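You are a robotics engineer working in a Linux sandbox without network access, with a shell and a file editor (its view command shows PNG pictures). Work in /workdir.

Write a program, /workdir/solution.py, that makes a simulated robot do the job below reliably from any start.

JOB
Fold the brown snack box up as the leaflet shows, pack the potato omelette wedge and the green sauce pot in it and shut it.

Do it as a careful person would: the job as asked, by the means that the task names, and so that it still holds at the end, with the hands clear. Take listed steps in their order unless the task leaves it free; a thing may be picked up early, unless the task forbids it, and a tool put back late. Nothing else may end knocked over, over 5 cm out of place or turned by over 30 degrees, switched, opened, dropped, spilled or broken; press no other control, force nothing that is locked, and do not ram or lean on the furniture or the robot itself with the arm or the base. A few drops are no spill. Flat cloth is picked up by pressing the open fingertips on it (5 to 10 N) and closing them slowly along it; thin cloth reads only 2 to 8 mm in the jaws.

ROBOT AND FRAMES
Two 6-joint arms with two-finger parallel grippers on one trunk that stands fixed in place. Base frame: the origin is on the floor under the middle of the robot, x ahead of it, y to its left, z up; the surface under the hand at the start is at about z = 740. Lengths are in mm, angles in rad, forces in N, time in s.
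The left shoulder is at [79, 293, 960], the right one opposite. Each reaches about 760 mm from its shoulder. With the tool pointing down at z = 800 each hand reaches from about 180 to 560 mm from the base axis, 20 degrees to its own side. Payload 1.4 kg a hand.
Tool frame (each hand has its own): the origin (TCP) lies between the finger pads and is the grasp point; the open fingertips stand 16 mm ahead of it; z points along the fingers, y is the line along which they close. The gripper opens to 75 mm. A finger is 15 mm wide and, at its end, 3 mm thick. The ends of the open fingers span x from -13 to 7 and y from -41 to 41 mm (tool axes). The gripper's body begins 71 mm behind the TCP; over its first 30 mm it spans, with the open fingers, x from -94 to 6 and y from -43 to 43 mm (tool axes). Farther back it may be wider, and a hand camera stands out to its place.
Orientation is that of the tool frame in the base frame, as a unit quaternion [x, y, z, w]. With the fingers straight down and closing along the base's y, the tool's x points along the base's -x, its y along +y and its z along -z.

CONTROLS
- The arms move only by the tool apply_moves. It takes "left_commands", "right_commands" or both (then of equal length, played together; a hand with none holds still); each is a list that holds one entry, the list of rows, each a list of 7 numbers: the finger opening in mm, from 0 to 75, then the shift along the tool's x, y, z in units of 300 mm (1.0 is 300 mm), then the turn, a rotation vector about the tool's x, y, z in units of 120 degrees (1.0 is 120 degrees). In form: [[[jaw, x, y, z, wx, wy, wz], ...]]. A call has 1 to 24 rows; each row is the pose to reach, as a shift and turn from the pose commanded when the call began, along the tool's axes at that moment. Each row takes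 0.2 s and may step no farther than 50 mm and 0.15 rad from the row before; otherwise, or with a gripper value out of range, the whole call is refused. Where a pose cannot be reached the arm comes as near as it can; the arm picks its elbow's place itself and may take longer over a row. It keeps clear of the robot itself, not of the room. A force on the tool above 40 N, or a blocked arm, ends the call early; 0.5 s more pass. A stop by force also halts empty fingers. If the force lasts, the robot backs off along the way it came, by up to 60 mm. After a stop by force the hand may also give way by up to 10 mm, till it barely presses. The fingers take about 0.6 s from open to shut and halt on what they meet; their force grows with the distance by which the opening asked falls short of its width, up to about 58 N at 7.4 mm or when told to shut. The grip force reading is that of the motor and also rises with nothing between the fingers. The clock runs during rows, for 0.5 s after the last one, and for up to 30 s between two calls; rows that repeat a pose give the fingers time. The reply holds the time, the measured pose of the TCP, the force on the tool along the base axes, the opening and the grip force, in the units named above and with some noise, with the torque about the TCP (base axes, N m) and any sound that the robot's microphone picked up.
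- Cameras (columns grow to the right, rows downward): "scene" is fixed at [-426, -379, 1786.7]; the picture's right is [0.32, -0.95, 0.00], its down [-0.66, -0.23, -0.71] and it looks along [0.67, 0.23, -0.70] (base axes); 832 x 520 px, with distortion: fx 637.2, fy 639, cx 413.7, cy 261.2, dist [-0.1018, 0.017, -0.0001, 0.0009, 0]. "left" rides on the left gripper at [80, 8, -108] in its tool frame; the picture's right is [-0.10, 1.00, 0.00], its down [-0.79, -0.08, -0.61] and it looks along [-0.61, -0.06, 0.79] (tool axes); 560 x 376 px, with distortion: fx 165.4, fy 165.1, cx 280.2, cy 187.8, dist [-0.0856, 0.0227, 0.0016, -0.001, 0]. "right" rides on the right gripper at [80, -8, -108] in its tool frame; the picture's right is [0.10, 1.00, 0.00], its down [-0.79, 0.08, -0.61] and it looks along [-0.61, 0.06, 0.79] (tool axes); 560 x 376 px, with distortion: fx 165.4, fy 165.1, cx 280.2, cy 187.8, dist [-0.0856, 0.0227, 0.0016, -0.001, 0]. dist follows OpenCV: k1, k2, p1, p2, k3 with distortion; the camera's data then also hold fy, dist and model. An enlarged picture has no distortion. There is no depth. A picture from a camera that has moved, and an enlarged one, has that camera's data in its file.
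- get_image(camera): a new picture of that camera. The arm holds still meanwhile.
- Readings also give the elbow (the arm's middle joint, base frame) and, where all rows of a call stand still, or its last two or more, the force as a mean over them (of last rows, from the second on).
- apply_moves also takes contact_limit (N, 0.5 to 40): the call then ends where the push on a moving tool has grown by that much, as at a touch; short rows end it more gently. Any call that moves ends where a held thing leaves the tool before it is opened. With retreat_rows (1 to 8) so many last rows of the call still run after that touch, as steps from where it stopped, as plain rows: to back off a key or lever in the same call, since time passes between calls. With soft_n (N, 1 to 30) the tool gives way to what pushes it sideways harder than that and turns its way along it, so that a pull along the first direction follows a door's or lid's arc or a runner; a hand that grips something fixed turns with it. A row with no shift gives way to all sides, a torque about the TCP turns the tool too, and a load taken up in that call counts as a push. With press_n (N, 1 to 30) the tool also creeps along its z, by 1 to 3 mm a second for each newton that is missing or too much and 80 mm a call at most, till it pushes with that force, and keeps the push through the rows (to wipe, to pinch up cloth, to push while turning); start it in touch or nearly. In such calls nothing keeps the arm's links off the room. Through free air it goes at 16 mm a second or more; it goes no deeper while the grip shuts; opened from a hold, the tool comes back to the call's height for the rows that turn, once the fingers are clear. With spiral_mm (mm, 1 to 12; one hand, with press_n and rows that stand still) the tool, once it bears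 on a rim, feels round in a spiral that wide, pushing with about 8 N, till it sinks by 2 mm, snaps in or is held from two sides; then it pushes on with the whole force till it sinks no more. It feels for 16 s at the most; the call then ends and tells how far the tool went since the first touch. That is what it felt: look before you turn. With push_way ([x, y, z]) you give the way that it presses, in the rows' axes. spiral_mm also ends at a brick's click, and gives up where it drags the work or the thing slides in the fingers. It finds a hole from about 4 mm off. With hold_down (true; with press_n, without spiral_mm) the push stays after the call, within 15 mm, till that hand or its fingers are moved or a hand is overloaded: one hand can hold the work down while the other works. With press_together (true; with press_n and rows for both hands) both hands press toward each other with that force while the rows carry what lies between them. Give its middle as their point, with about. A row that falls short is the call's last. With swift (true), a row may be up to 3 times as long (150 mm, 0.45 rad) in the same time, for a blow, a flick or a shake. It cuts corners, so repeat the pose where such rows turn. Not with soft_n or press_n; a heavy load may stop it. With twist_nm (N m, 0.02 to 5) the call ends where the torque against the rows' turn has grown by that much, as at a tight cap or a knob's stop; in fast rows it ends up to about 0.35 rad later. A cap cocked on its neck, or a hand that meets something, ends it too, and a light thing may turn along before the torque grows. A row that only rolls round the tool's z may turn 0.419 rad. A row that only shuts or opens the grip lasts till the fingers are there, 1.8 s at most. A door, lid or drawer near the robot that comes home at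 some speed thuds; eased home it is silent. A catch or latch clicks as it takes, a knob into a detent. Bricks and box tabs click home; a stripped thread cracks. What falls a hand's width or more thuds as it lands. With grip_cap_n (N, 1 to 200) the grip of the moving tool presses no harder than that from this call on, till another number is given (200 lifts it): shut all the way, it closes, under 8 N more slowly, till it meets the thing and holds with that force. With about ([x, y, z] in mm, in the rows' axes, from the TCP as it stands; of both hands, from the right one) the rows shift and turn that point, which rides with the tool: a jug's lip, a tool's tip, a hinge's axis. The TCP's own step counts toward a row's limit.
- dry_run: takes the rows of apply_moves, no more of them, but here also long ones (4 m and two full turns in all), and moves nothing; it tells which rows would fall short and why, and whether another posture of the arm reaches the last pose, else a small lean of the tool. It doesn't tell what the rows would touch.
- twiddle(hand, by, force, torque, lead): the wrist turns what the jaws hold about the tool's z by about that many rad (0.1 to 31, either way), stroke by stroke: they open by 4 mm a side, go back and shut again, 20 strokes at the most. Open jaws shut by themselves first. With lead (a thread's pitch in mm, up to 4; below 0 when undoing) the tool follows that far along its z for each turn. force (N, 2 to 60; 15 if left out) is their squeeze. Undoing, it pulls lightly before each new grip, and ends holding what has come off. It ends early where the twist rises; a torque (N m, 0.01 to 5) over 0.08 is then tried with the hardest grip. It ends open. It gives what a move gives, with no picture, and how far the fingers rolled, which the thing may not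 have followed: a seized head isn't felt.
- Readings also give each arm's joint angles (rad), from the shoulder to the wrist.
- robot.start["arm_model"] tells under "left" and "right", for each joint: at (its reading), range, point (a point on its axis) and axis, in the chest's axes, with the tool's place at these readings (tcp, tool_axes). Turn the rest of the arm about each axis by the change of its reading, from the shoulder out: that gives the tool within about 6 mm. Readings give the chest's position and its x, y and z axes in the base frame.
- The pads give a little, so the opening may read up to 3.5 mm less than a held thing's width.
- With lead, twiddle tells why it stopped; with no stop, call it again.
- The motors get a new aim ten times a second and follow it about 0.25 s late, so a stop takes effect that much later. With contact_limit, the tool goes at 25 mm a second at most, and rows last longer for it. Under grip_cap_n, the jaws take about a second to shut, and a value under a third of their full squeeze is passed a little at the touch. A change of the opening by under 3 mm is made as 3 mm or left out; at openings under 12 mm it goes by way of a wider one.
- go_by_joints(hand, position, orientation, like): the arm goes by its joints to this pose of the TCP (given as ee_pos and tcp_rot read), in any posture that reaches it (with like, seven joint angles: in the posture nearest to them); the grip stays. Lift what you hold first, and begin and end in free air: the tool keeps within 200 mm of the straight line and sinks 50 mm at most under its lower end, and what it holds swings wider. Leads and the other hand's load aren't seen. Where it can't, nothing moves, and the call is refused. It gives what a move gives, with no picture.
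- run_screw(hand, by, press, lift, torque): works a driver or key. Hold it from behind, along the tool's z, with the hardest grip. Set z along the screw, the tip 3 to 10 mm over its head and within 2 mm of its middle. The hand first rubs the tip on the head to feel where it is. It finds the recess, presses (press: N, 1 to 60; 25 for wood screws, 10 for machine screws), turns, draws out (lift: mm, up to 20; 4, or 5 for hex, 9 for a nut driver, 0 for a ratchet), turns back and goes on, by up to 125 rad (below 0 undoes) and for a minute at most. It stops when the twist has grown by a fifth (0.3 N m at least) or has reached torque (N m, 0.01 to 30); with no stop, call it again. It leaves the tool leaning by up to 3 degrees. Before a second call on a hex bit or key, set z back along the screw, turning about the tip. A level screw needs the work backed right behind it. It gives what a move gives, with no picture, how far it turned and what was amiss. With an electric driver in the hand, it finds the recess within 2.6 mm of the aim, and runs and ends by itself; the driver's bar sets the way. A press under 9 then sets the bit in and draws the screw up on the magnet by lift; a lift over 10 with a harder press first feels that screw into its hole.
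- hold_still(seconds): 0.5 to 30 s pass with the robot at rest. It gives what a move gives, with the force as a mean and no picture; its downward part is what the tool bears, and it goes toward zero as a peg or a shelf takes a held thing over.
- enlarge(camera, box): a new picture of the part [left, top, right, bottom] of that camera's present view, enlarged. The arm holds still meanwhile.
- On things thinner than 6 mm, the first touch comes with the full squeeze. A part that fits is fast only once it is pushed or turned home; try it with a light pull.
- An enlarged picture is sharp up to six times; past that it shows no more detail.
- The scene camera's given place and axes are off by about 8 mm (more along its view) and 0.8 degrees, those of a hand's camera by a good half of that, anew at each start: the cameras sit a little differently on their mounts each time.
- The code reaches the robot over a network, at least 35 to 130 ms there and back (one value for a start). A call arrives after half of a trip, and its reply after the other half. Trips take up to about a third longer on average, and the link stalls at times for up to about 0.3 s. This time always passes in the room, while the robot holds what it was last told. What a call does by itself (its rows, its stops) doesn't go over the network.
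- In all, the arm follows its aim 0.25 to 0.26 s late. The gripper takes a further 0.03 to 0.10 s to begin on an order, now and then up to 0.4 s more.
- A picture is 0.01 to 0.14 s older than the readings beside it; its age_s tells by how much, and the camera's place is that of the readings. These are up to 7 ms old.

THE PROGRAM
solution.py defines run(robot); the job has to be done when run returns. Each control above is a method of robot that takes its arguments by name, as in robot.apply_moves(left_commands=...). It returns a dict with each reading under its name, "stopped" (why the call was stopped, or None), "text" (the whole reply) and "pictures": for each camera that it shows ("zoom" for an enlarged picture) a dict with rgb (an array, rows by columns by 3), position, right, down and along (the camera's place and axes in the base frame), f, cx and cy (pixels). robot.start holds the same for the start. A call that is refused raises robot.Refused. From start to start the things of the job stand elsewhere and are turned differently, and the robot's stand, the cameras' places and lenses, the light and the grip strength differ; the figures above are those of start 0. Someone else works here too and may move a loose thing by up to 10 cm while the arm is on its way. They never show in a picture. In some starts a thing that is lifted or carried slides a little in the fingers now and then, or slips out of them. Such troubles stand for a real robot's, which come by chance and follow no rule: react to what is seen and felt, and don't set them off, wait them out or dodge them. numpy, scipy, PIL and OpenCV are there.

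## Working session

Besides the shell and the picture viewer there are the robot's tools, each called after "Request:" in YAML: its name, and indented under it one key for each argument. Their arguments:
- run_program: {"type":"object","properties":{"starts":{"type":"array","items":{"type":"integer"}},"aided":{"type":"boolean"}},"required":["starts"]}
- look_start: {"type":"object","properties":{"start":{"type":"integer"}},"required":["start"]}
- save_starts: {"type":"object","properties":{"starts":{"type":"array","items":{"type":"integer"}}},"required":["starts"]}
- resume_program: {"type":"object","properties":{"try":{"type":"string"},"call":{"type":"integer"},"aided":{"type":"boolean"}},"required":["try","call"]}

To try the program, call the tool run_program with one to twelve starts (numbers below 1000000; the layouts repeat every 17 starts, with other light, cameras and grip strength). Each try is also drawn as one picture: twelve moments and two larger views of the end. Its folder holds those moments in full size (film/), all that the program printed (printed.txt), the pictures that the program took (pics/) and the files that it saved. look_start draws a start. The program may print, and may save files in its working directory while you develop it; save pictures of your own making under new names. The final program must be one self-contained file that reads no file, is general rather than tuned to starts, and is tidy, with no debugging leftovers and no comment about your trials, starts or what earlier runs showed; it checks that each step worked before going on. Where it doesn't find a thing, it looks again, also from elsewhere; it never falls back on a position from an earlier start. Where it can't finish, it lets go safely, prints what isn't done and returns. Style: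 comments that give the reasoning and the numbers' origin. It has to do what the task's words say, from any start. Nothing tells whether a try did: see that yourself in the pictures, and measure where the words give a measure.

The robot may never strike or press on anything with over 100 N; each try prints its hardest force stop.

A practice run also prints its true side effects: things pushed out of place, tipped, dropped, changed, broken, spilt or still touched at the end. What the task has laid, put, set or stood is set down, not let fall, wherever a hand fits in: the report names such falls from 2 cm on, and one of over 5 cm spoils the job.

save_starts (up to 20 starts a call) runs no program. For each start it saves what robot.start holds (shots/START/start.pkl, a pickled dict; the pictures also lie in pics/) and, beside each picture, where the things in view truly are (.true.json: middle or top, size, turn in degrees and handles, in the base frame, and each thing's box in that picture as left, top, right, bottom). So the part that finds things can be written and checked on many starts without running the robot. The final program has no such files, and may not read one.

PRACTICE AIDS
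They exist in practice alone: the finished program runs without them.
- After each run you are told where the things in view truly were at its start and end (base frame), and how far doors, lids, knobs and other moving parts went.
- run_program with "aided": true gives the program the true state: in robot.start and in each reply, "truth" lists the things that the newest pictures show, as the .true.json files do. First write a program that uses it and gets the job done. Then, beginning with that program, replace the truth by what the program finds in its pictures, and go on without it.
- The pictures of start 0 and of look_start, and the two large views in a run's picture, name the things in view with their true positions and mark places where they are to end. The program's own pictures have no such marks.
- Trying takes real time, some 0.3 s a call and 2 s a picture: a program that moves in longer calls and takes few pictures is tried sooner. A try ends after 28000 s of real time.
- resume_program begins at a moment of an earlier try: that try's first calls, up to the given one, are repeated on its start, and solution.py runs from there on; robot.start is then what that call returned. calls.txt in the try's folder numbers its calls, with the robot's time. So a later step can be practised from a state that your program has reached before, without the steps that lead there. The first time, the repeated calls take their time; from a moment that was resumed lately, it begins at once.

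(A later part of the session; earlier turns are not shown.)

Request:
run_program:
  starts: [119,136,153,125,142,159,124,129]
  aided: true

```text
start 119: the program ran to its end; ended at 1239 s after 512 calls; force stops 0; side effects: none; picture: runs/081_start119/film.png
truly, at the start (base frame, mm): brown snack box middle [408.0, -17.0, 741.0], turned 139.0 degrees; potato omelette wedge middle [696.0, 28.0, 752.0], turned -152.0 degrees; brown snack box inside top [407.0, -18.0, 742.0], turned 139.0 degrees; green sauce pot middle [537.0, 131.0, 754.0], turned 98.0 degrees; brown snack box back wall middle [347.0, -88.0, 741.0], turned to -0.0 degrees (shut 90.0, open 0.0); brown snack box lid middle [288.0, -156.0, 741.0], turned to 0.0 degrees (shut 90.0, open 0.0); brown snack box right ear middle [381.0, 123.0, 741.0], turned to -0.0 degrees (shut 90.0, open 0.0); brown snack box right side wall middle [323.0, 56.0, 741.0], turned to -0.0 degrees (shut 90.0, open 0.0); brown snack box lid flap middle [233.0, -220.0, 741.0], turned to 0.0 degrees (shut 90.0, open 0.0); brown snack box inner wall middle [512.0, 104.0, 741.0], turned to -0.0 degrees (shut 90.0, open 0.0); brown snack box wall top middle [490.0, 79.0, 741.0], turned to -0.0 degrees (shut 90.0, open 0.0); brown snack box front wall middle [468.0, 54.0, 741.0], turned to -0.0 degrees (shut 90.0, open 0.0); brown snack box left side wall middle [493.0, -90.0, 741.0], turned to -0.0 degrees (shut 90.0, open 0.0); brown snack box left ear middle [550.0, -22.0, 741.0], turned to -0.0 degrees (shut 90.0, open 0.0); leaflet middle [520.0, -425.0, 873.0], turned -129.0 degrees
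truly, at the end (base frame, mm): brown snack box middle [373.0, -24.0, 741.0], turned 155.0 degrees; leaflet middle [520.0, -425.0, 873.0], turned -129.0 degrees; brown snack box back wall middle [347.0, -80.0, 772.0], turned to 91.0 degrees (shut 90.0, open 0.0); brown snack box lid middle [372.0, -27.0, 800.0], turned to 91.7 degrees (shut 90.0, open 0.0); brown snack box wall top middle [399.0, 30.0, 803.0], turned to 89.3 degrees (shut 90.0, open 0.0); brown snack box left side wall middle [447.0, -59.0, 772.0], turned to 89.9 degrees (shut 90.0, open 0.0); brown snack box front wall middle [400.0, 32.0, 772.0], turned to 89.6 degrees (shut 90.0, open 0.0); brown snack box inner wall middle [398.0, 27.0, 772.0], turned to 90.1 degrees (shut 90.0, open 0.0); brown snack box right side wall middle [300.0, 10.0, 772.0], turned to 89.9 degrees (shut 90.0, open 0.0)
truly, parts that move: brown snack box back wall turns from 90 (shut) to 0 (open) degrees: -0 at the start, -0.3 to 91.5 on the way, 91 at the end; brown snack box lid turns from 90 (shut) to 0 (open) degrees: 0 at the start, -28.2 to 91.7 on the way, 91.7 at the end; brown snack box right ear turns from 90 (shut) to 0 (open) degrees: -0 at the start, -27.5 to 160.6 on the way, 89.6 at the end; brown snack box right side wall turns from 90 (shut) to 0 (open) degrees: -0 at the start, -0 to 153.1 on the way, 89.9 at the end; brown snack box lid flap turns from 90 (shut) to 0 (open) degrees: 0 at the start, 0 to 172 on the way, 102.6 at the end; brown snack box inner wall turns from 90 (shut) to 0 (open) degrees: -0 at the start, -0.2 to 141.2 on the way, 90.1 at the end; brown snack box wall top turns from 90 (shut) to 0 (open) degrees: -0 at the start, -0.6 to 93.5 on the way, 89.3 at the end; brown snack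 box front wall turns from 90 (shut) to 0 (open) degrees: -0 at the start, -0.1 to 90.5 on the way, 89.6 at the end
pack wedge: the wedge had to be drawn nearer first
Done.
t1239 n512 prepare,Lwall+,Lwall+,Lwall+,Fwall+,Linner,Linner,Lwall-,Lwall-,Fwall-,ear+,ear-,F_front,Lflap,Lflap,Fflap,raise_lid,packpot,packwedge,!,packwedge,lower_lid,tuck_flap,press_lid,None,None

start 136: the program ran to its end; ended at 1236 s after 523 calls; force stops 0; side effects: none; picture: runs/081_start136/film.png
truly, at the start (base frame, mm): brown snack box middle [408.0, -17.0, 741.0], turned 139.0 degrees; potato omelette wedge middle [696.0, 27.0, 752.0], turned -152.0 degrees; brown snack box inside top [407.0, -18.0, 742.0], turned 139.0 degrees; green sauce pot middle [537.0, 131.0, 754.0], turned 98.0 degrees; brown snack box back wall middle [347.0, -88.0, 741.0], turned to -0.0 degrees (shut 90.0, open 0.0); brown snack box lid middle [288.0, -156.0, 741.0], turned to 0.0 degrees (shut 90.0, open 0.0); brown snack box lid flap middle [233.0, -220.0, 741.0], turned to 0.0 degrees (shut 90.0, open 0.0); brown snack box right side wall middle [323.0, 56.0, 741.0], turned to -0.0 degrees (shut 90.0, open 0.0); brown snack box left side wall middle [493.0, -90.0, 741.0], turned to -0.0 degrees (shut 90.0, open 0.0); brown snack box front wall middle [468.0, 54.0, 741.0], turned to -0.0 degrees (shut 90.0, open 0.0); brown snack box right ear middle [381.0, 123.0, 741.0], turned to -0.0 degrees (shut 90.0, open 0.0); brown snack box left ear middle [550.0, -22.0, 741.0], turned to -0.0 degrees (shut 90.0, open 0.0); brown snack box wall top middle [490.0, 79.0, 741.0], turned to -0.0 degrees (shut 90.0, open 0.0); brown snack box inner wall middle [512.0, 104.0,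 741.0], turned to -0.0 degrees (shut 90.0, open 0.0); leaflet middle [520.0, -425.0, 873.0], turned -129.0 degrees
truly, at the end (base frame, mm): brown snack box middle [322.0, -25.0, 741.0], turned 157.0 degrees; leaflet middle [520.0, -425.0, 873.0], turned -129.0 degrees; brown snack box back wall middle [298.0, -82.0, 772.0], turned to 91.0 degrees (shut 90.0, open 0.0); brown snack box wall top middle [346.0, 30.0, 803.0], turned to 84.9 degrees (shut 90.0, open 0.0); brown snack box lid middle [321.0, -28.0, 799.0], turned to 92.9 degrees (shut 90.0, open 0.0); brown snack box left side wall middle [396.0, -57.0, 772.0], turned to 90.3 degrees (shut 90.0, open 0.0); brown snack box front wall middle [347.0, 32.0, 772.0], turned to 89.6 degrees (shut 90.0, open 0.0); brown snack box inner wall middle [345.0, 27.0, 773.0], turned to 94.4 degrees (shut 90.0, open 0.0); brown snack box right side wall middle [248.0, 7.0, 772.0], turned to 89.8 degrees (shut 90.0, open 0.0)
truly, parts that move: brown snack box back wall turns from 90 (shut) to 0 (open) degrees: -0 at the start, -0.4 to 91.5 on the way, 91 at the end; brown snack box lid turns from 90 (shut) to 0 (open) degrees: 0 at the start, -27.9 to 92.9 on the way, 92.9 at the end; brown snack box lid flap turns from 90 (shut) to 0 (open) degrees: 0 at the start, 0 to 172 on the way, 102.6 at the end; brown snack box right side wall turns from 90 (shut) to 0 (open) degrees: -0 at the start, -0 to 151.5 on the way, 89.8 at the end; brown snack box left side wall turns from 90 (shut) to 0 (open) degrees: -0 at the start, -0 to 158.6 on the way, 90.3 at the end; brown snack box front wall turns from 90 (shut) to 0 (open) degrees: -0 at the start, -0.1 to 90.4 on the way, 89.6 at the end; brown snack box right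 ear turns from 90 (shut) to 0 (open) degrees: -0 at the start, -24.4 to 163.4 on the way, 89.6 at the end; brown snack box left ear turns from 90 (shut) to 0 (open) degrees: -0 at the start, -49.3 to 154 on the way, 89.6 at the end
Done.
t1236 n523 prepare,Lwall+,Lwall+,Lwall+,Fwall+,Linner,Linner,Lwall-,Lwall-,Fwall-,ear+,ear-,F_front,Lflap,Lflap,Fflap,raise_lid,packpot,packwedge,packwedge,lower_lid,tuck_flap,press_lid,None,None

start 153: the program ran to its end; ended at 1112 s after 471 calls; force stops 0; side effects: none; picture: runs/081_start153/film.png
truly, at the start (base frame, mm): brown snack box middle [408.0, -17.0, 741.0], turned 139.0 degrees; potato omelette wedge middle [696.0, 28.0, 752.0], turned -152.0 degrees; brown snack box inside top [407.0, -18.0, 742.0], turned 139.0 degrees; green sauce pot middle [537.0, 131.0, 754.0], turned 98.0 degrees; brown snack box back wall middle [347.0, -88.0, 741.0], turned to -0.0 degrees (shut 90.0, open 0.0); brown snack box lid middle [288.0, -156.0, 741.0], turned to 0.0 degrees (shut 90.0, open 0.0); brown snack box right ear middle [381.0, 123.0, 741.0], turned to -0.0 degrees (shut 90.0, open 0.0); brown snack box lid flap middle [233.0, -220.0, 741.0], turned to 0.0 degrees (shut 90.0, open 0.0); brown snack box right side wall middle [323.0, 56.0, 741.0], turned to -0.0 degrees (shut 90.0, open 0.0); brown snack box left side wall middle [493.0, -90.0, 741.0], turned to -0.0 degrees (shut 90.0, open 0.0); brown snack box wall top middle [490.0, 79.0, 741.0], turned to -0.0 degrees (shut 90.0, open 0.0); brown snack box front wall middle [468.0, 54.0, 741.0], turned to -0.0 degrees (shut 90.0, open 0.0); brown snack box inner wall middle [512.0, 104.0, 741.0], turned to -0.0 degrees (shut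 90.0, open 0.0); brown snack box left ear middle [550.0, -22.0, 741.0], turned to -0.0 degrees (shut 90.0, open 0.0); leaflet middle [520.0, -425.0, 873.0], turned -129.0 degrees
truly, at the end (base frame, mm): brown snack box middle [372.0, -23.0, 741.0], turned 154.0 degrees; leaflet middle [520.0, -425.0, 873.0], turned -129.0 degrees; brown snack box back wall middle [345.0, -78.0, 772.0], turned to 91.1 degrees (shut 90.0, open 0.0); brown snack box wall top middle [397.0, 31.0, 803.0], turned to 88.0 degrees (shut 90.0, open 0.0); brown snack box lid middle [370.0, -25.0, 799.0], turned to 92.9 degrees (shut 90.0, open 0.0); brown snack box left side wall middle [445.0, -58.0, 772.0], turned to 89.9 degrees (shut 90.0, open 0.0); brown snack box front wall middle [398.0, 34.0, 772.0], turned to 89.6 degrees (shut 90.0, open 0.0); brown snack box inner wall middle [396.0, 29.0, 773.0], turned to 91.4 degrees (shut 90.0, open 0.0); brown snack box right side wall middle [298.0, 12.0, 772.0], turned to 90.1 degrees (shut 90.0, open 0.0)
truly, parts that move: brown snack box back wall turns from 90 (shut) to 0 (open) degrees: -0 at the start, -1 to 91.5 on the way, 91.1 at the end; brown snack box lid turns from 90 (shut) to 0 (open) degrees: 0 at the start, -28.4 to 92.9 on the way, 92.9 at the end; brown snack box right ear turns from 90 (shut) to 0 (open) degrees: -0 at the start, -30 to 163.9 on the way, 89.6 at the end; brown snack box lid flap turns from 90 (shut) to 0 (open) degrees: 0 at the start, 0 to 172 on the way, 102.9 at the end; brown snack box right side wall turns from 90 (shut) to 0 (open) degrees: -0 at the start, -0 to 154 on the way, 90.1 at the end; brown snack box left side wall turns from 90 (shut) to 0 (open) degrees: -0 at the start, -0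 to 157.8 on the way, 89.9 at the end; brown snack box wall top turns from 90 (shut) to 0 (open) degrees: -0 at the start, -0.5 to 92.2 on the way, 88 at the end; brown snack box front wall turns from 90 (shut) to 0 (open) degrees: -0 at the start, -0.1 to 90.5 on the way, 89.6 at the end
Done.
t1112 n471 prepare,Lwall+,Lwall+,Fwall+,Linner,Lwall-,Lwall-,Fwall-,ear+,ear-,F_front,Lflap,Lflap,Fflap,raise_lid,packpot,packwedge,packwedge,lower_lid,tuck_flap,press_lid,None,None

start 125: the program ran to its end; ended at 1088 s after 460 calls; force stops 0; side effects: none; picture: runs/081_start125/film.png
truly, at the start (base frame, mm): brown snack box middle [437.0, -133.0, 741.0], turned 168.0 degrees; potato omelette wedge middle [724.0, 82.0, 752.0], turned -63.0 degrees; brown snack box inside top [437.0, -134.0, 742.0], turned 168.0 degrees; green sauce pot middle [688.0, -61.0, 752.0], turned -23.0 degrees; brown snack box right side wall middle [327.0, -110.0, 741.0], turned to -0.0 degrees (shut 90.0, open 0.0); brown snack box back wall middle [418.0, -224.0, 741.0], turned to -0.0 degrees (shut 90.0, open 0.0); brown snack box right ear middle [346.0, -23.0, 741.0], turned to -0.0 degrees (shut 90.0, open 0.0); brown snack box lid middle [400.0, -311.0, 741.0], turned to -0.0 degrees (shut 90.0, open 0.0); brown snack box front wall middle [456.0, -41.0, 741.0], turned to -0.0 degrees (shut 90.0, open 0.0); brown snack box lid flap middle [383.0, -395.0, 741.0], turned to 0.0 degrees (shut 90.0, open 0.0); brown snack box wall top middle [463.0, -9.0, 741.0], turned to -0.0 degrees (shut 90.0, open 0.0); brown snack box left side wall middle [547.0, -155.0, 741.0], turned to -0.0 degrees (shut 90.0, open 0.0); brown snack box inner wall middle [470.0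, 24.0, 741.0], turned to -0.0 degrees (shut 90.0, open 0.0); brown snack box left ear middle [565.0, -68.0, 741.0], turned to -0.0 degrees (shut 90.0, open 0.0)
truly, at the end (base frame, mm): brown snack box middle [404.0, -55.0, 741.0], turned 154.0 degrees; brown snack box back wall middle [378.0, -111.0, 772.0], turned to 91.0 degrees (shut 90.0, open 0.0); brown snack box lid middle [403.0, -57.0, 802.0], turned to 90.2 degrees (shut 90.0, open 0.0); brown snack box left side wall middle [477.0, -90.0, 772.0], turned to 90.1 degrees (shut 90.0, open 0.0); brown snack box right side wall middle [332.0, -20.0, 772.0], turned to 90.5 degrees (shut 90.0, open 0.0); brown snack box wall top middle [431.0, -1.0, 803.0], turned to 83.8 degrees (shut 90.0, open 0.0); brown snack box lid flap middle [426.0, -11.0, 774.0], turned to 102.8 degrees (shut 90.0, open 0.0); brown snack box inner wall middle [429.0, -4.0, 773.0], turned to 95.5 degrees (shut 90.0, open 0.0); brown snack box front wall middle [432.0, 1.0, 772.0], turned to 89.6 degrees (shut 90.0, open 0.0)
truly, parts that move: brown snack box right side wall turns from 90 (shut) to 0 (open) degrees: -0 at the start, -0 to 152.5 on the way, 90.5 at the end; brown snack box back wall turns from 90 (shut) to 0 (open) degrees: -0 at the start, -0.2 to 91.4 on the way, 91 at the end; brown snack box right ear turns from 90 (shut) to 0 (open) degrees: -0 at the start, -27.3 to 162 on the way, 89.6 at the end; brown snack box lid turns from 90 (shut) to 0 (open) degrees: -0 at the start, -29.2 to 90.2 on the way, 90.2 at the end; brown snack box front wall turns from 90 (shut) to 0 (open) degrees: -0 at the start, -0.1 to 90.5 on the way, 89.6 at the end; brown snack box lid flap turns from 90 (shut) to 0 (open) degrees: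 0 at the start, 0 to 172 on the way, 102.8 at the end; brown snack box wall top turns from 90 (shut) to 0 (open) degrees: -0 at the start, -0.5 to 89 on the way, 83.8 at the end; brown snack box left side wall turns from 90 (shut) to 0 (open) degrees: -0 at the start, -0 to 154.7 on the way, 90.1 at the end
pack wedge: the wedge had to be drawn nearer first
Done.
t1088 n460 prepare,Lwall-,Lwall-,Lwall-,Fwall-,Linner,Lwall+,Fwall+,ear+,ear-,F_front,Lflap,Fflap,raise_lid,packpot,packwedge,!,packwedge,lower_lid,tuck_flap,press_lid,None,None

start 142: the program ran to its end; ended at 1276 s after 544 calls; force stops 0; side effects: none; picture: runs/081_start142/film.png
truly, at the start (base frame, mm): brown snack box middle [437.0, -133.0, 741.0], turned 168.0 degrees; potato omelette wedge middle [724.0, 82.0, 752.0], turned -63.0 degrees; brown snack box inside top [437.0, -134.0, 742.0], turned 168.0 degrees; green sauce pot middle [688.0, -61.0, 752.0], turned -23.0 degrees; brown snack box right side wall middle [327.0, -110.0, 741.0], turned to -0.0 degrees (shut 90.0, open 0.0); brown snack box back wall middle [418.0, -224.0, 741.0], turned to -0.0 degrees (shut 90.0, open 0.0); brown snack box right ear middle [346.0, -23.0, 741.0], turned to -0.0 degrees (shut 90.0, open 0.0); brown snack box lid middle [400.0, -311.0, 741.0], turned to -0.0 degrees (shut 90.0, open 0.0); brown snack box front wall middle [456.0, -41.0, 741.0], turned to -0.0 degrees (shut 90.0, open 0.0); brown snack box wall top middle [463.0, -9.0, 741.0], turned to -0.0 degrees (shut 90.0, open 0.0); brown snack box inner wall middle [470.0, 24.0, 741.0], turned to -0.0 degrees (shut 90.0, open 0.0); brown snack box left side wall middle [547.0, -155.0, 741.0], turned to -0.0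 degrees (shut 90.0, open 0.0); brown snack box lid flap middle [383.0, -395.0, 741.0], turned to 0.0 degrees (shut 90.0, open 0.0); brown snack box left ear middle [565.0, -68.0, 741.0], turned to -0.0 degrees (shut 90.0, open 0.0)
truly, at the end (base frame, mm): brown snack box middle [407.0, -57.0, 741.0], turned 160.0 degrees; brown snack box back wall middle [387.0, -114.0, 772.0], turned to 91.4 degrees (shut 90.0, open 0.0); brown snack box lid middle [406.0, -59.0, 800.0], turned to 91.2 degrees (shut 90.0, open 0.0); brown snack box right side wall middle [331.0, -29.0, 772.0], turned to 90.1 degrees (shut 90.0, open 0.0); brown snack box left side wall middle [484.0, -84.0, 772.0], turned to 89.9 degrees (shut 90.0, open 0.0); brown snack box wall top middle [427.0, 0.0, 803.0], turned to 84.6 degrees (shut 90.0, open 0.0); brown snack box inner wall middle [426.0, -3.0, 773.0], turned to 94.7 degrees (shut 90.0, open 0.0); brown snack box front wall middle [428.0, 2.0, 772.0], turned to 89.6 degrees (shut 90.0, open 0.0)
truly, parts that move: brown snack box right side wall turns from 90 (shut) to 0 (open) degrees: -0 at the start, -0 to 151.9 on the way, 90.1 at the end; brown snack box back wall turns from 90 (shut) to 0 (open) degrees: -0 at the start, -0.2 to 91.5 on the way, 91.4 at the end; brown snack box right ear turns from 90 (shut) to 0 (open) degrees: -0 at the start, -25.4 to 163.3 on the way, 89.7 at the end; brown snack box lid turns from 90 (shut) to 0 (open) degrees: -0 at the start, -28.4 to 91.3 on the way, 91.2 at the end; brown snack box front wall turns from 90 (shut) to 0 (open) degrees: -0 at the start, -0.1 to 90.5 on the way, 89.6 at the end; brown snack box wall top turns from 90 (shut) to 0 (open) degrees: -0 at the start, -0.6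 to 88.8 on the way, 84.6 at the end; brown snack box inner wall turns from 90 (shut) to 0 (open) degrees: -0 at the start, -0.3 to 139.7 on the way, 94.7 at the end; brown snack box left side wall turns from 90 (shut) to 0 (open) degrees: -0 at the start, -0 to 155.2 on the way, 89.9 at the end
pack wedge: the wedge had to be drawn nearer first
Done.
t1276 n544 prepare,Lwall-,Lwall-,Fwall-,Linner,Linner,Lwall+,Lwall+,Lwall+,Fwall+,ear+,ear-,F_front,Lflap,Lflap,Lflap,Lflap,Fflap,raise_lid,packpot,packwedge,!,packwedge,lower_lid,tuck_flap,press_lid,None,None

start 159: the program ran to its end; ended at 1159 s after 489 calls; force stops 0; side effects: none; picture: runs/081_start159/film.png
truly, at the start (base frame, mm): brown snack box middle [437.0, -133.0, 741.0], turned 168.0 degrees; potato omelette wedge middle [724.0, 82.0, 752.0], turned -63.0 degrees; brown snack box inside top [437.0, -134.0, 742.0], turned 168.0 degrees; green sauce pot middle [688.0, -61.0, 752.0], turned -23.0 degrees; brown snack box right side wall middle [327.0, -110.0, 741.0], turned to -0.0 degrees (shut 90.0, open 0.0); brown snack box back wall middle [418.0, -224.0, 741.0], turned to -0.0 degrees (shut 90.0, open 0.0); brown snack box lid middle [400.0, -311.0, 741.0], turned to -0.0 degrees (shut 90.0, open 0.0); brown snack box right ear middle [346.0, -23.0, 741.0], turned to -0.0 degrees (shut 90.0, open 0.0); brown snack box front wall middle [456.0, -41.0, 741.0], turned to -0.0 degrees (shut 90.0, open 0.0); brown snack box lid flap middle [383.0, -395.0, 741.0], turned to 0.0 degrees (shut 90.0, open 0.0); brown snack box wall top middle [463.0, -9.0, 741.0], turned to -0.0 degrees (shut 90.0, open 0.0); brown snack box left side wall middle [547.0, -155.0, 741.0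], turned to -0.0 degrees (shut 90.0, open 0.0); brown snack box inner wall middle [470.0, 24.0, 741.0], turned to -0.0 degrees (shut 90.0, open 0.0); brown snack box left ear middle [565.0, -68.0, 741.0], turned to -0.0 degrees (shut 90.0, open 0.0)
truly, at the end (base frame, mm): brown snack box middle [400.0, -58.0, 741.0], turned 156.0 degrees; brown snack box back wall middle [376.0, -114.0, 772.0], turned to 90.9 degrees (shut 90.0, open 0.0); brown snack box lid middle [399.0, -60.0, 800.0], turned to 92.2 degrees (shut 90.0, open 0.0); brown snack box lid flap middle [412.0, -31.0, 794.0], turned to 172.0 degrees (shut 90.0, open 0.0); brown snack box left side wall middle [475.0, -90.0, 772.0], turned to 89.8 degrees (shut 90.0, open 0.0); brown snack box right side wall middle [326.0, -25.0, 772.0], turned to 89.8 degrees (shut 90.0, open 0.0); brown snack box wall top middle [424.0, -3.0, 803.0], turned to 83.8 degrees (shut 90.0, open 0.0); brown snack box inner wall middle [423.0, -5.0, 773.0], turned to 95.5 degrees (shut 90.0, open 0.0); brown snack box front wall middle [425.0, -1.0, 772.0], turned to 89.6 degrees (shut 90.0, open 0.0)
truly, parts that move: brown snack box right side wall turns from 90 (shut) to 0 (open) degrees: -0 at the start, -0 to 151.5 on the way, 89.8 at the end; brown snack box back wall turns from 90 (shut) to 0 (open) degrees: -0 at the start, -0.3 to 91.4 on the way, 90.9 at the end; brown snack box lid turns from 90 (shut) to 0 (open) degrees: -0 at the start, -28.2 to 92.9 on the way, 92.2 at the end; brown snack box right ear turns from 90 (shut) to 0 (open) degrees: -0 at the start, -24.2 to 162.5 on the way, 89.6 at the end; brown snack box front wall turns from 90 (shut) to 0 (open) degrees: -0 at the start, -0.1 to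 90.5 on the way, 89.6 at the end; brown snack box lid flap turns from 90 (shut) to 0 (open) degrees: 0 at the start, 0 to 172 on the way, 172 at the end; brown snack box wall top turns from 90 (shut) to 0 (open) degrees: -0 at the start, -0 to 89.1 on the way, 83.8 at the end; brown snack box left side wall turns from 90 (shut) to 0 (open) degrees: -0 at the start, -0 to 155.4 on the way, 89.8 at the end
pack wedge: the wedge had to be drawn nearer first
Done.
t1159 n489 prepare,Lwall-,Lwall-,Fwall-,Linner,Lwall+,Lwall+,Fwall+,ear+,ear-,F_front,Lflap,Fflap,Lflap,Fflap,raise_lid,packpot,packwedge,!,packwedge,lower_lid,tuck_flap,press_lid,None,None

start 124: the program ran to its end; ended at 974 s after 416 calls; force stops 0; side effects: none; picture: runs/081_start124/film.png
truly, at the start (base frame, mm): brown snack box middle [435.0, -148.0, 741.0], turned 105.0 degrees; potato omelette wedge middle [709.0, -65.0, 752.0], turned -150.0 degrees; brown snack box inside top [433.0, -149.0, 742.0], turned 105.0 degrees; green sauce pot middle [635.0, 186.0, 752.0], turned 120.0 degrees; brown snack box back wall middle [344.0, -172.0, 741.0], turned to -0.0 degrees (shut 90.0, open 0.0); brown snack box lid middle [258.0, -195.0, 741.0], turned to -0.0 degrees (shut 90.0, open 0.0); brown snack box left side wall middle [463.0, -257.0, 741.0], turned to -0.0 degrees (shut 90.0, open 0.0); brown snack box right side wall middle [406.0, -40.0, 741.0], turned to -0.0 degrees (shut 90.0, open 0.0); brown snack box lid flap middle [176.0, -217.0, 741.0], turned to 0.0 degrees (shut 90.0, open 0.0); brown snack box front wall middle [525.0, -124.0, 741.0], turned to -0.0 degrees (shut 90.0, open 0.0); brown snack box left ear middle [549.0, -233.0, 741.0], turned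 to -0.0 degrees (shut 90.0, open 0.0); brown snack box wall top middle [557.0, -116.0, 741.0], turned to -0.0 degrees (shut 90.0, open 0.0); brown snack box right ear middle [492.0, -17.0, 741.0], turned to -0.0 degrees (shut 90.0, open 0.0); brown snack box inner wall middle [589.0, -107.0, 741.0], turned to -0.0 degrees (shut 90.0, open 0.0); leaflet middle [614.0, -383.0, 873.0], turned -147.0 degrees
truly, at the end (base frame, mm): brown snack box middle [393.0, -64.0, 741.0], turned 158.0 degrees; brown snack box inside top [392.0, -65.0, 742.0], turned 158.0 degrees; brown snack box back wall middle [370.0, -121.0, 772.0], turned to 91.2 degrees (shut 90.0, open 0.0); brown snack box lid middle [392.0, -66.0, 799.0], turned to 92.8 degrees (shut 90.0, open 0.0); brown snack box left side wall middle [468.0, -94.0, 772.0], turned to 89.9 degrees (shut 90.0, open 0.0); brown snack box right side wall middle [317.0, -34.0, 772.0], turned to 89.9 degrees (shut 90.0, open 0.0); leaflet middle [614.0, -383.0, 873.0], turned -147.0 degrees; brown snack box wall top middle [415.0, -8.0, 803.0], turned to 90.5 degrees (shut 90.0, open 0.0); brown snack box lid flap middle [410.0, -20.0, 769.0], turned to 102.9 degrees (shut 90.0, open 0.0); brown snack box inner wall middle [414.0, -11.0, 772.0], turned to 88.9 degrees (shut 90.0, open 0.0); brown snack box front wall middle [416.0, -6.0, 772.0], turned to 89.6 degrees (shut 90.0, open 0.0)
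truly, parts that move: brown snack box back wall turns from 90 (shut) to 0 (open) degrees: -0 at the start, -0.8 to 91.5 on the way, 91.2 at the end; brown snack box lid turns from 90 (shut) to 0 (open) degrees: -0 at the start, -28.8 to 92.8 on the way, 92.8 at the end; brown snack box left side wall turns from 90 (shut) to 0 (open) degrees: -0 at the start, -0 to 153.2 on the way, 89.9 at the end; brown snack box right side wall turns from 90 (shut) to 0 (open) degrees: -0 at the start, -0 to 150.1 on the way, 89.9 at the end; brown snack box lid flap turns from 90 (shut) to 0 (open) degrees: 0 at the start, 0 to 172 on the way, 102.9 at the end; brown snack box front wall turns from 90 (shut) to 0 (open) degrees: -0 at the start, -0.1 to 90.5 on the way, 89.6 at the end; brown snack box left ear turns from 90 (shut) to 0 (open) degrees: -0 at the start, -27.5 to 156.2 on the way, 89.6 at the end; brown snack box wall top turns from 90 (shut) to 0 (open) degrees: -0 at the start, -0.3 to 93.9 on the way, 90.5 at the end
Done.
t974 n416 prepare,Lwall-,Fwall-,Linner,Linner,Lwall+,Fwall+,ear+,ear-,F_front,Lflap,Fflap,raise_lid,packpot,packwedge,lower_lid,tuck_flap,press_lid,None,None

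start 129: the program ran to its end; ended at 1251 s after 570 calls; force stops 0; side effects: none; picture: runs/081_start129/film.png
truly, at the start (base frame, mm): brown snack box middle [429.0, -144.0, 741.0], turned 150.0 degrees; potato omelette wedge middle [667.0, 98.0, 752.0], turned 39.0 degrees; brown snack box inside top [428.0, -145.0, 742.0], turned 150.0 degrees; green sauce pot middle [485.0, 135.0, 752.0], turned -53.0 degrees; brown snack box right side wall middle [331.0, -88.0, 741.0], turned to -0.0 degrees (shut 90.0, open 0.0); brown snack box back wall middle [383.0, -225.0, 741.0], turned to -0.0 degrees (shut 90.0, open 0.0); brown snack box right ear middle [375.0, -11.0, 741.0], turned to -0.0 degrees (shut 90.0, open 0.0); brown snack box front wall middle [475.0, -62.0, 741.0], turned to -0.0 degrees (shut 90.0, open 0.0); brown snack box lid middle [339.0, -303.0, 741.0], turned to -0.0 degrees (shut 90.0, open 0.0); brown snack box wall top middle [491.0, -33.0, 741.0], turned to -0.0 degrees (shut 90.0, open 0.0); brown snack box left side wall middle [526.0, -199.0, 741.0], turned to -0.0 degrees (shut 90.0, open 0.0); brown snack box inner wall middle [507.0, -5.0, 741.0], turned to -0.0 degrees (shut 90.0, open 0.0); brown snack box lid flap middle [297.0, -377.0, 741.0], turned to 0.0 degrees (shut 90.0, open 0.0); brown snack box left ear middle [570.0, -121.0, 741.0], turned to -0.0 degrees (shut 90.0, open 0.0)
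truly, at the end (base frame, mm): brown snack box middle [491.0, 68.0, 741.0], turned 132.0 degrees; brown snack box right side wall middle [438.0, 128.0, 772.0], turned to 90.9 degrees (shut 90.0, open 0.0); brown snack box wall top middle [537.0, 108.0, 804.0], turned to 65.9 degrees (shut 90.0, open 0.0); brown snack box lid middle [481.0, 59.0, 799.0], turned to 101.5 degrees (shut 90.0, open 0.0); brown snack box inner wall middle [527.0, 100.0, 776.0], turned to 95.1 degrees (shut 90.0, open 0.0); brown snack box lid flap middle [521.0, 94.0, 770.0], turned to 98.3 degrees (shut 90.0, open 0.0); brown snack box front wall middle [538.0, 109.0, 772.0], turned to 88.9 degrees (shut 90.0, open 0.0); brown snack box back wall middle [441.0, 23.0, 772.0], turned to 81.3 degrees (shut 90.0, open 0.0); leaflet middle [682.0, -372.0, 873.0], turned -135.0 degrees
truly, parts that move: brown snack box right side wall turns from 90 (shut) to 0 (open) degrees: -0 at the start, -0 to 153.3 on the way, 90.9 at the end; brown snack box back wall turns from 90 (shut) to 0 (open) degrees: -0 at the start, -0.5 to 91.4 on the way, 81.3 at the end; brown snack box right ear turns from 90 (shut) to 0 (open) degrees: -0 at the start, -27.5 to 163.9 on the way, 89.6 at the end; brown snack box front wall turns from 90 (shut) to 0 (open) degrees: -0 at the start, -0.1 to 90.5 on the way, 88.9 at the end; brown snack box lid turns from 90 (shut) to 0 (open) degrees: -0 at the start, -29.1 to 101.6 on the way, 101.5 at the end; brown snack box wall top turns from 90 (shut) to 0 (open) degrees: -0 at the start, -0.5 to 89.7 on the way, 65.9 at the end; brown snack box left side wall turns from 90 (shut) to 0 (open) degrees: -0 at the start, -0 to 155.2 on the way, 89.7 at the end; brown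 snack box inner wall turns from 90 (shut) to 0 (open) degrees: -0 at the start, -0 to 140.8 on the way, 95.1 at the end
raise_lid: the right hand has no room
tuck_flap: the box is not where it was
press_lid: the wall is not between the fingers
press_lid: the wall is not between the fingers
press_lid: the wall is not between the fingers
press_lid: the wall is not between the fingers
press_lid: the wall is not between the fingers
Done.
t1251 n570 prepare,Lwall+,Fwall+,Linner,Lwall-,Fwall-,ear+,ear-,F_front,Lflap,Fflap,Fflap,raise_lid,!,raise_lid,packpot,packwedge,lower_lid,tuck_flap,tuck_flap,!,press_lid,!,press_lid,!,press_lid,!,press_lid,!,press_lid,!,press_lid,None,None
```

```bash
cd /workdir
grep '^==' runs/081_start159/log.txt | cut -c1-260; echo; grep '^==' runs/081_start129/log.txt | cut -c1-260
```

```text
== 0 t0 prepare |  | true 
== 62 t112 lift wall- |  | true 
== 73 t146 lift wall- | wall-=4 | true wall-=5
== 95 t199 fold wall- | wall-=16 | true wall-=17
== 114 t246 lift inner | wall-=90 ear-=-10 | true wall-=89 ear-=-10
== 133 t293 lift wall+ | wall-=90 ear-=-9 inner=14 | true wall-=89 ear-=-10 inner=14
== 145 t330 lift wall+ | wall+=6 wall-=90 ear-=-9 inner=14 | true wall+=6 wall-=89 ear-=-10 inner=14
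== 157 t365 fold wall+ | wall+=17 wall-=89 ear-=-9 inner=14 | true wall+=17 wall-=88 ear-=-10 inner=14
== 175 t417 fold_ear ear+ | wall+=93 wall-=89 ear+=-17 ear-=-9 inner=15 | true wall+=92 wall-=88 ear+=-16 ear-=-10 inner=14
== 196 t469 fold_ear ear- | wall+=89 wall-=89 ear+=95 ear-=-9 top=1 inner=15 | true wall+=88 wall-=88 ear+=92 ear-=-10 inner=14
== 217 t521 fold_front | wall+=89 wall-=89 ear+=95 ear-=95 inner=15 flap=1 | true wall+=88 wall-=88 ear+=92 ear-=97 inner=14
== 263 t620 lift flap | wall+=90 wall-=90 ear+=89 ear-=90 front=90 top=88 inner=92 flap=1 | true wall+=90 wall-=90 ear+=90 ear-=90 front=90 top=88 inner=92
== 281 t662 fold flap | wall+=90 wall-=90 ear+=89 ear-=90 front=90 top=88 inner=92 lid=-1 flap=8 | true wall+=90 wall-=90 ear+=90 ear-=90 front=90 top=86 inner=93 flap=7
== 300 t712 lift flap | wall+=91 wall-=91 ear+=90 ear-=90 front=93 top=88 inner=92 flap=8 | true wall+=90 wall-=90 ear+=90 ear-=90 front=90 top=86 inner=93 flap=8
== 310 t739 fold flap | wall+=91 wall-=91 ear+=90 ear-=90 front=93 top=88 inner=92 flap=20 | true wall+=90 wall-=90 ear+=90 ear-=90 front=90 top=86 inner=93 flap=20
== 328 t799 raise_lid | wall+=92 wall-=91 ear+=90 ear-=90 front=94 top=88 inner=92 flap=104 | true wall+=90 wall-=90 ear+=90 ear-=90 front=90 top=86 inner=93 flap=104
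== 368 t904 pack pot | wall+=91 wall-=91 ear+=90 ear-=90 front=94 top=88 inner=92 back=91 lid=-27 flap=94 | true wall+=90 wall-=90 ear+=90 ear-=90 front=90 top=84 inner=96 back=91 lid=-28 flap=95
== 388 t956 pack wedge | wall+=91 wall-=91 ear+=90 ear-=89 front=93 top=88 inner=92 back=91 lid=-28 flap=94 | true wall+=90 wall-=90 ear+=90 ear-=90 front=90 top=84 inner=96 back=91 lid=-28 flap=95
== 413 t998 pack wedge | wall+=92 wall-=90 ear+=90 ear-=90 front=93 top=88 inner=92 back=91 lid=-28 flap=94 | true wall+=90 wall-=90 ear+=90 ear-=90 front=90 top=84 inner=96 back=91 lid=-28 flap=95
== 442 t1049 lower_lid | wall+=92 wall-=90 ear+=90 ear-=90 front=93 top=88 inner=92 back=91 lid=-28 flap=94 | true wall+=90 wall-=90 ear+=90 ear-=90 front=90 top=84 inner=96 back=89 lid=-28 flap=95
== 459 t1085 tuck_flap | wall+=92 wall-=90 ear+=90 ear-=90 front=94 top=88 inner=92 back=89 lid=28 flap=103 | true wall+=90 wall-=90 ear+=90 ear-=90 front=90 top=84 inner=96 back=91 lid=25 flap=105
== 470 t1121 press_lid | wall+=92 wall-=90 ear+=90 ear-=90 front=93 top=88 inner=92 back=92 lid=71 flap=103 | true wall+=90 wall-=90 ear+=90 ear-=90 front=90 top=84 inner=96 back=91 lid=71 flap=138
== 485 t1152 None | wall+=91 wall-=90 ear+=90 ear-=90 front=92 top=87 inner=92 back=88 lid=92 flap=103 | true wall+=90 wall-=90 ear+=90 ear-=90 front=90 top=84 inner=96 back=91 lid=92 flap=172
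== 489 t1159 None | wall+=91 wall-=90 ear+=90 ear-=90 front=92 top=87 inner=92 back=88 lid=92 flap=103 | true wall+=90 wall-=90 ear+=90 ear-=90 front=90 top=84 inner=96 back=91 lid=92 flap=172

== 0 t0 prepare |  | true 
== 58 t95 lift wall+ |  | true 
== 70 t134 fold wall+ | wall+=10 | true wall+=10
== 87 t174 lift inner | wall+=92 ear+=-16 | true wall+=92 ear+=-16
== 100 t216 lift wall- | wall+=93 ear+=-16 inner=18 | true wall+=92 ear+=-16 inner=19
== 120 t267 fold wall- | wall+=93 wall-=13 ear+=-16 front=1 inner=18 | true wall+=91 wall-=13 ear+=-16 inner=19
== 138 t314 fold_ear ear+ | wall+=93 wall-=91 ear+=-16 ear-=-12 inner=18 | true wall+=91 wall-=90 ear+=-16 ear-=-12 inner=19
== 161 t375 fold_ear ear- | wall+=89 wall-=91 ear+=97 ear-=-12 inner=18 | true wall+=88 wall-=90 ear+=93 ear-=-12 inner=19
== 180 t418 fold_front | wall+=89 wall-=89 ear+=97 ear-=99 top=1 inner=18 | true wall+=88 wall-=88 ear+=93 ear-=98 inner=19
== 223 t508 lift flap | wall+=90 wall-=90 ear+=90 ear-=90 front=90 top=88 inner=92 | true wall+=90 wall-=90 ear+=90 ear-=90 front=90 top=88 inner=91
== 241 t547 fold flap | wall+=91 wall-=90 ear+=90 ear-=90 front=90 top=88 inner=92 flap=10 | true wall+=90 wall-=90 ear+=90 ear-=90 front=90 top=87 inner=92 flap=8
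== 260 t597 fold flap | wall+=91 wall-=91 ear+=90 ear-=90 front=92 top=88 inner=92 flap=12 | true wall+=90 wall-=90 ear+=90 ear-=90 front=90 top=87 inner=92 flap=10
== 279 t656 raise_lid | wall+=92 wall-=91 ear+=90 ear-=90 front=91 top=88 inner=92 flap=103 | true wall+=90 wall-=90 ear+=90 ear-=90 front=90 top=87 inner=92 flap=104
== 323 t752 raise_lid | wall+=93 wall-=91 ear+=90 ear-=90 front=92 top=88 inner=92 back=59 lid=12 flap=97 | true wall+=90 wall-=90 ear+=90 ear-=90 front=90 top=85 inner=94 back=59 lid=9 flap=95
== 351 t812 pack pot | wall+=92 wall-=90 ear+=90 ear-=90 front=92 top=88 inner=92 back=92 lid=-30 flap=95 | true wall+=90 wall-=90 ear+=90 ear-=90 front=90 top=83 inner=96 back=91 lid=-29 flap=95
== 371 t862 pack wedge | wall+=92 wall-=90 ear+=90 ear-=90 front=92 top=88 inner=92 back=92 lid=-30 flap=95 | true wall+=90 wall-=90 ear+=90 ear-=90 front=90 top=83 inner=96 back=91 lid=-29 flap=95
== 400 t916 lower_lid | wall+=92 wall-=91 ear+=90 ear-=90 front=92 top=88 inner=92 back=91 lid=-30 flap=94 | true wall+=90 wall-=90 ear+=90 ear-=90 front=90 top=83 inner=96 back=91 lid=-29 flap=95
== 418 t957 tuck_flap | wall+=92 wall-=90 ear+=91 ear-=89 front=92 top=88 inner=92 back=89 lid=53 flap=99 | true wall+=90 wall-=90 ear+=90 ear-=90 front=90 top=83 inner=96 back=91 lid=23 flap=105
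== 429 t991 tuck_flap | wall+=92 wall-=90 ear+=89 ear-=89 front=92 top=88 inner=92 back=85 lid=26 flap=101 | true wall+=90 wall-=90 ear+=90 ear-=90 front=90 top=83 inner=96 back=91 lid=88 flap=104
== 446 t1019 press_lid | wall+=91 wall-=92 ear+=88 ear-=88 front=92 top=88 inner=92 back=93 lid=86 flap=108 | true wall+=90 wall-=90 ear+=90 ear-=90 front=90 top=83 inner=96 back=91 lid=91 flap=104
== 467 t1080 press_lid | wall+=92 wall-=92 ear+=88 ear-=88 front=92 top=88 inner=93 back=93 lid=86 flap=108 | true wall+=90 wall-=91 ear+=90 ear-=90 front=90 top=83 inner=96 back=91 lid=93 flap=105
== 488 t1112 press_lid | wall+=92 wall-=92 ear+=88 ear-=88 front=92 top=88 inner=93 back=93 lid=86 flap=107 | true wall+=90 wall-=91 ear+=90 ear-=90 front=90 top=83 inner=96 back=91 lid=93 flap=106
== 509 t1146 press_lid | wall+=92 wall-=92 ear+=88 ear-=88 front=92 top=87 inner=93 back=94 lid=86 flap=107 | true wall+=90 wall-=91 ear+=90 ear-=90 front=90 top=79 inner=100 back=91 lid=93 flap=106
== 530 t1178 press_lid | wall+=92 wall-=93 ear+=88 ear-=87 front=92 top=87 inner=93 back=93 lid=86 flap=106 | true wall+=90 wall-=91 ear+=90 ear-=90 front=90 top=76 inner=103 back=91 lid=93 flap=107
== 551 t1211 press_lid | wall+=92 wall-=93 ear+=88 ear-=87 front=92 top=87 inner=93 back=93 lid=86 flap=106 | true wall+=90 wall-=91 ear+=90 ear-=90 front=90 top=76 inner=104 back=91 lid=94 flap=107
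== 566 t1242 None | wall+=92 wall-=93 ear+=88 ear-=87 front=91 top=87 inner=93 back=81 lid=98 flap=106 | true wall+=90 wall-=91 ear+=90 ear-=90 front=89 top=66 inner=95 back=81 lid=102 flap=98
== 570 t1251 None | wall+=92 wall-=93 ear+=88 ear-=87 front=91 top=87 inner=93 back=81 lid=98 flap=106 | true wall+=90 wall-=91 ear+=90 ear-=90 front=89 top=66 inner=95 back=81 lid=102 flap=98
```

View /workdir/runs/081_start129/film.png

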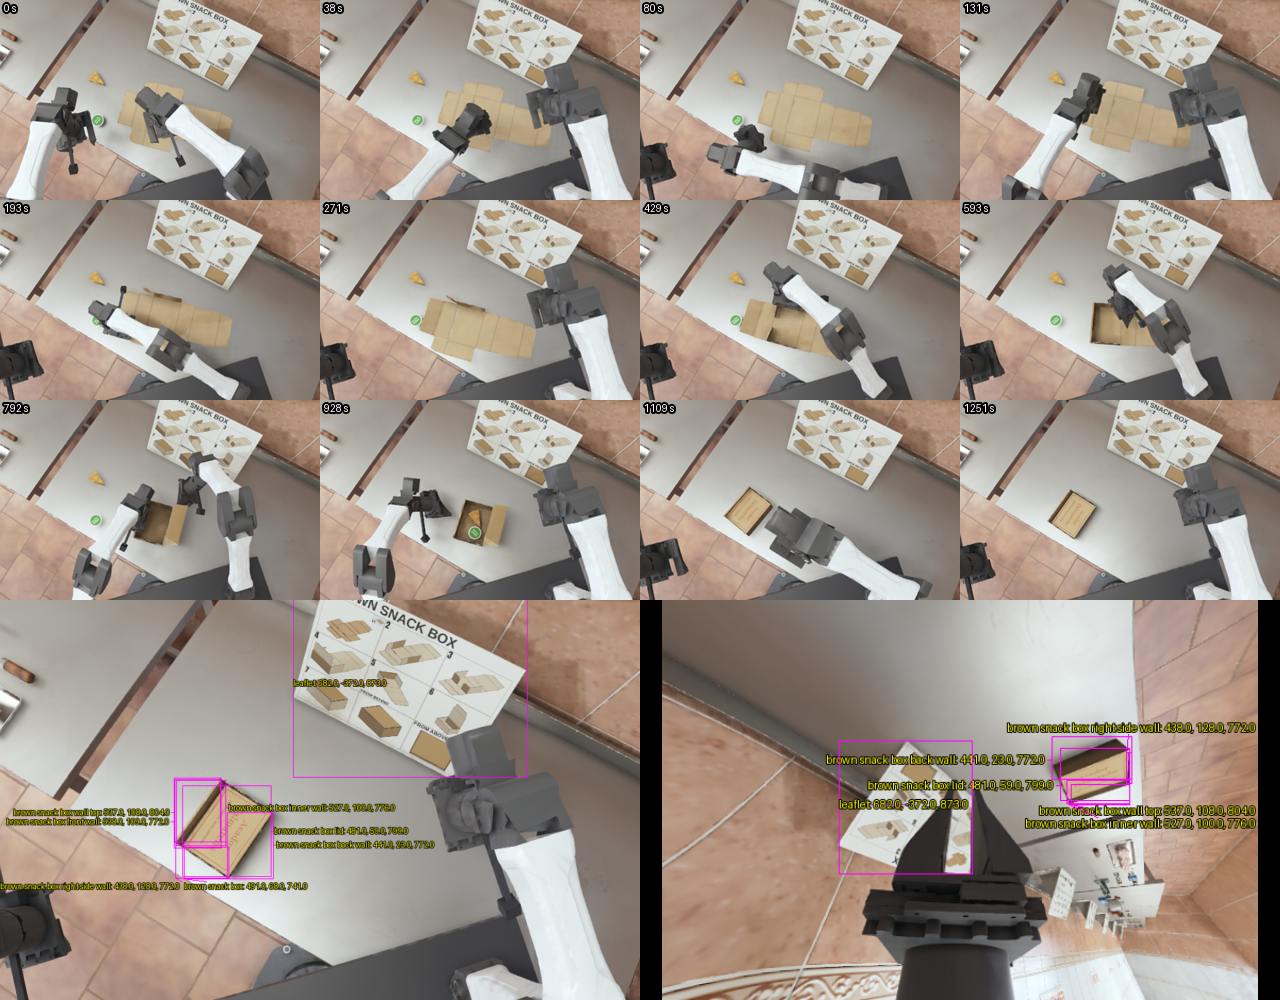

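```bash
cd /workdir; ./lg 081_start129 400 490 210
```

```text
 400 see [] 1 158/186 [391.8 -91.9 -32.5] [408 -92 -32] {'top': '88/83', 'inner': '92/96'} 
 400 wedge 0.73 [414.3 -106.9 9 ] (array([424., -109., 754]), 9)
== 400 t916 lower_lid | wall+=92 wall-=91 ear+=90 ear-=90 front=92 top=88 inner=92 back=91 lid=-30 flap=94
 plan left room 24 cpu 0 z[0.4 -0.6 -0.7]x[-0.9 -0.5 0 ] z[0.5 0.7 -0.5]x[-0.9 0.4 -0.3]
 404 see [] 1 174/188 [390.5 -94.1 -32 ] [408 -92 -32] {'top': '88/83'} 
 405 lower_lid l [-3 65 47] err [-3 -0 -3] jaw 0.0/40.0 | [406 -94 -31]
 407 see [] 1 100/183 [390 -95.2 -31.6] [406 -94 -31] {'top': '88/83'} 
 408 lower_lid r [16 -96 149] err [-4 -1 -5] jaw 29 | lid=-26 flap=136 [408 -96 -30]
 410 lower_lid r [14 -13 131] err [-6 -17 -5] jaw 29.2/1.4 | lid=23 flap=141 [410 -96 -29]
 411 lower_lid r [-8 13 183] err [-0 0 -0] jaw 29 | flap=105 [405 -94 -33]
 412 lower_lid l [-1 106 67] err [-1 1 -3] jaw 0.0/40.6 | [405 -94 -33]
 418 see ['back', 'lid', 'flap'] 2 296/448 [388.9 -95 -33.4] [405 -94 -33] {'lid': '53/23', 'top': '88/83', 'inner': '92/96', 'flap': '99/105'} 
 418 see ['back', 'lid', 'flap'] 2 251/426 [388.9 -95.4 -33.5] [405 -94 -33] {'lid': '30/23', 'top': '88/83', 'inner': '92/96', 'flap': '95/105'} 
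 418 see ['back', 'lid', 'flap'] 2 279/457 [389 -95.1 -33.6] [405 -94 -33] {'lid': '42/23', 'top': '88/83', 'inner': '92/96'} 
 418 see ['back', 'lid', 'flap'] 2 285/458 [389 -95.1 -33.5] [405 -94 -33] {'lid': '41/23', 'top': '88/83', 'inner': '92/96'} 
== 418 t957 tuck_flap | wall+=92 wall-=90 ear+=91 ear-=89 front=92 top=88 inner=92 back=89 lid=53 flap=99
 plan left room 41 cpu 0 z[0.3 -0.3 -0.9]x[-1 -0.1 -0.2]
 421 see [] 1 146/260 [388.6 -96.1 -33.2] [405 -94 -33] {'lid': '53/23', 'top': '88/83', 'inner': '92/96', 'flap': '99/105'} 
 422 tuck_flap l [-2 20 113] err [-2 2 -0] jaw 25 | back=89 flap=129 [405 -94 -33]
 423 tuck_flap l [-5 34 68] err [-5 3 -9] jaw 25 | flap=105 [405 -94 -33]
 424 tuck_flap l [-1 36 86] err [-1 -1 -4] jaw 50 | [406 -93 -34]
 425 tuck_flap l [-12 68 115] err [-1 1 -7] jaw 50 | [406 -93 -34]
 429 see ['back', 'lid'] 2 183/486 [390.1 -93.7 -33.5] [496 -5 -72] {'back': '85/91', 'lid': '26/88', 'top': '88/83'} 
 429 see ['back', 'lid'] 2 89/385 [388.6 -96.1 -33.2] [496 -5 -72] {'lid': '73/88', 'top': '88/83', 'inner': '92/96', 'flap': '99/104'} 
 429 see ['back', 'lid'] 2 183/486 [390.1 -93.7 -33.5] [496 -5 -72] {'back': '85/91', 'lid': '26/88', 'top': '88/83'} 
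 429 see ['back', 'lid'] 2 176/488 [390.8 -92.6 -33.7] [496 -5 -72] {'back': '83/91', 'lid': '29/88', 'top': '88/83', 'inner': '92/96'} 
== 429 t991 tuck_flap | wall+=92 wall-=90 ear+=89 ear-=89 front=92 top=88 inner=92 back=85 lid=26 flap=101
 plan left room 40 cpu 0 z[0.5 0.2 -0.8]x[-0.9 0.1 -0.5]
 431 see [] 1 0/234 [390.1 -93.7 -33.5] [496 18 -73] {'back': '85/91', 'lid': '26/91', 'top': '88/83'} 
 RECOVER
 446 see [] 6 889/1282 [481.4 18 -72.9] [496 18 -73] {'back': '85/91', 'lid': '25/91', 'top': '88/83'} 
 446 see [] 6 888/1283 [481.4 18.1 -72.8] [496 18 -73] {'back': '86/91', 'lid': '25/91', 'top': '88/83'} 
 446 see ['back', 'lid', 'flap'] 6 1717/1787 [481.3 18.3 -72.8] [496 18 -73] {'lid': '86/91', 'top': '88/83', 'flap': '108/104'} 
 446 see [] 6 890/1289 [481.4 18.1 -72.9] [496 18 -73] {'back': '86/91', 'lid': '25/91', 'top': '88/83'} 
 446 see ['back', 'lid', 'flap'] 6 1719/1788 [481.3 18.3 -72.8] [496 18 -73] {'lid': '86/91', 'top': '88/83', 'flap': '108/104'} 
== 446 t1019 press_lid | wall+=91 wall-=92 ear+=88 ear-=88 front=92 top=88 inner=92 back=93 lid=86 flap=108
 448 see [] 1 219/237 [479.9 14.8 -72.9] [496 18 -73] {'lid': '86/91', 'top': '88/83', 'flap': '108/104'} 
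 449 grip_wall l [-79 15 57] err [1 0 20] jaw 0.7/52.2 | wall-=91 back=91 lid=93 [496 16 -74]
 RECOVER
 450 let_go l [-79 15 57] err [1 0 20] jaw 0.7/51.3 | [496 16 -74]
 451 let_go l [-79 16 57] err [1 1 20] jaw 17 | [496 13 -74]
 452 withdraw l [-133 30 91] err [1 -2 -2] jaw 17 | [491 45 -73]
 467 see [] 6 1679/1839 [476.6 43.6 -73.2] [491 45 -73] {'lid': '86/93', 'top': '88/83'} 
== 467 t1080 press_lid | wall+=92 wall-=92 ear+=88 ear-=88 front=92 top=88 inner=93 back=93 lid=86 flap=108
 469 see [] 1 232/250 [474.5 43.5 -73.7] [491 45 -73] {'lid': '86/93', 'top': '88/83'} 
 470 grip_wall l [-78 15 57] err [2 -0 20] jaw 0.7/43.1 | [491 44 -75]
 RECOVER
 471 let_go l [-78 15 57] err [2 -0 20] jaw 0.7/44.0 | [491 44 -75]
 472 let_go l [-79 15 56] err [1 -0 20] jaw 17 | flap=106 [491 40 -75]
 473 withdraw l [-134 27 89] err [-0 -4 -4] jaw 17 | [507 78 -54]
 488 see [] 6 1657/1790 [492 77.7 -54.1] [507 78 -54] {'lid': '86/93', 'top': '88/83'} 
== 488 t1112 press_lid | wall+=92 wall-=92 ear+=88 ear-=88 front=92 top=88 inner=93 back=93 lid=86 flap=107
 490 see [] 1 124/185 [495.1 70.1 -53.9] [507 78 -54] {'lid': '86/93', 'top': '88/83'} 
```

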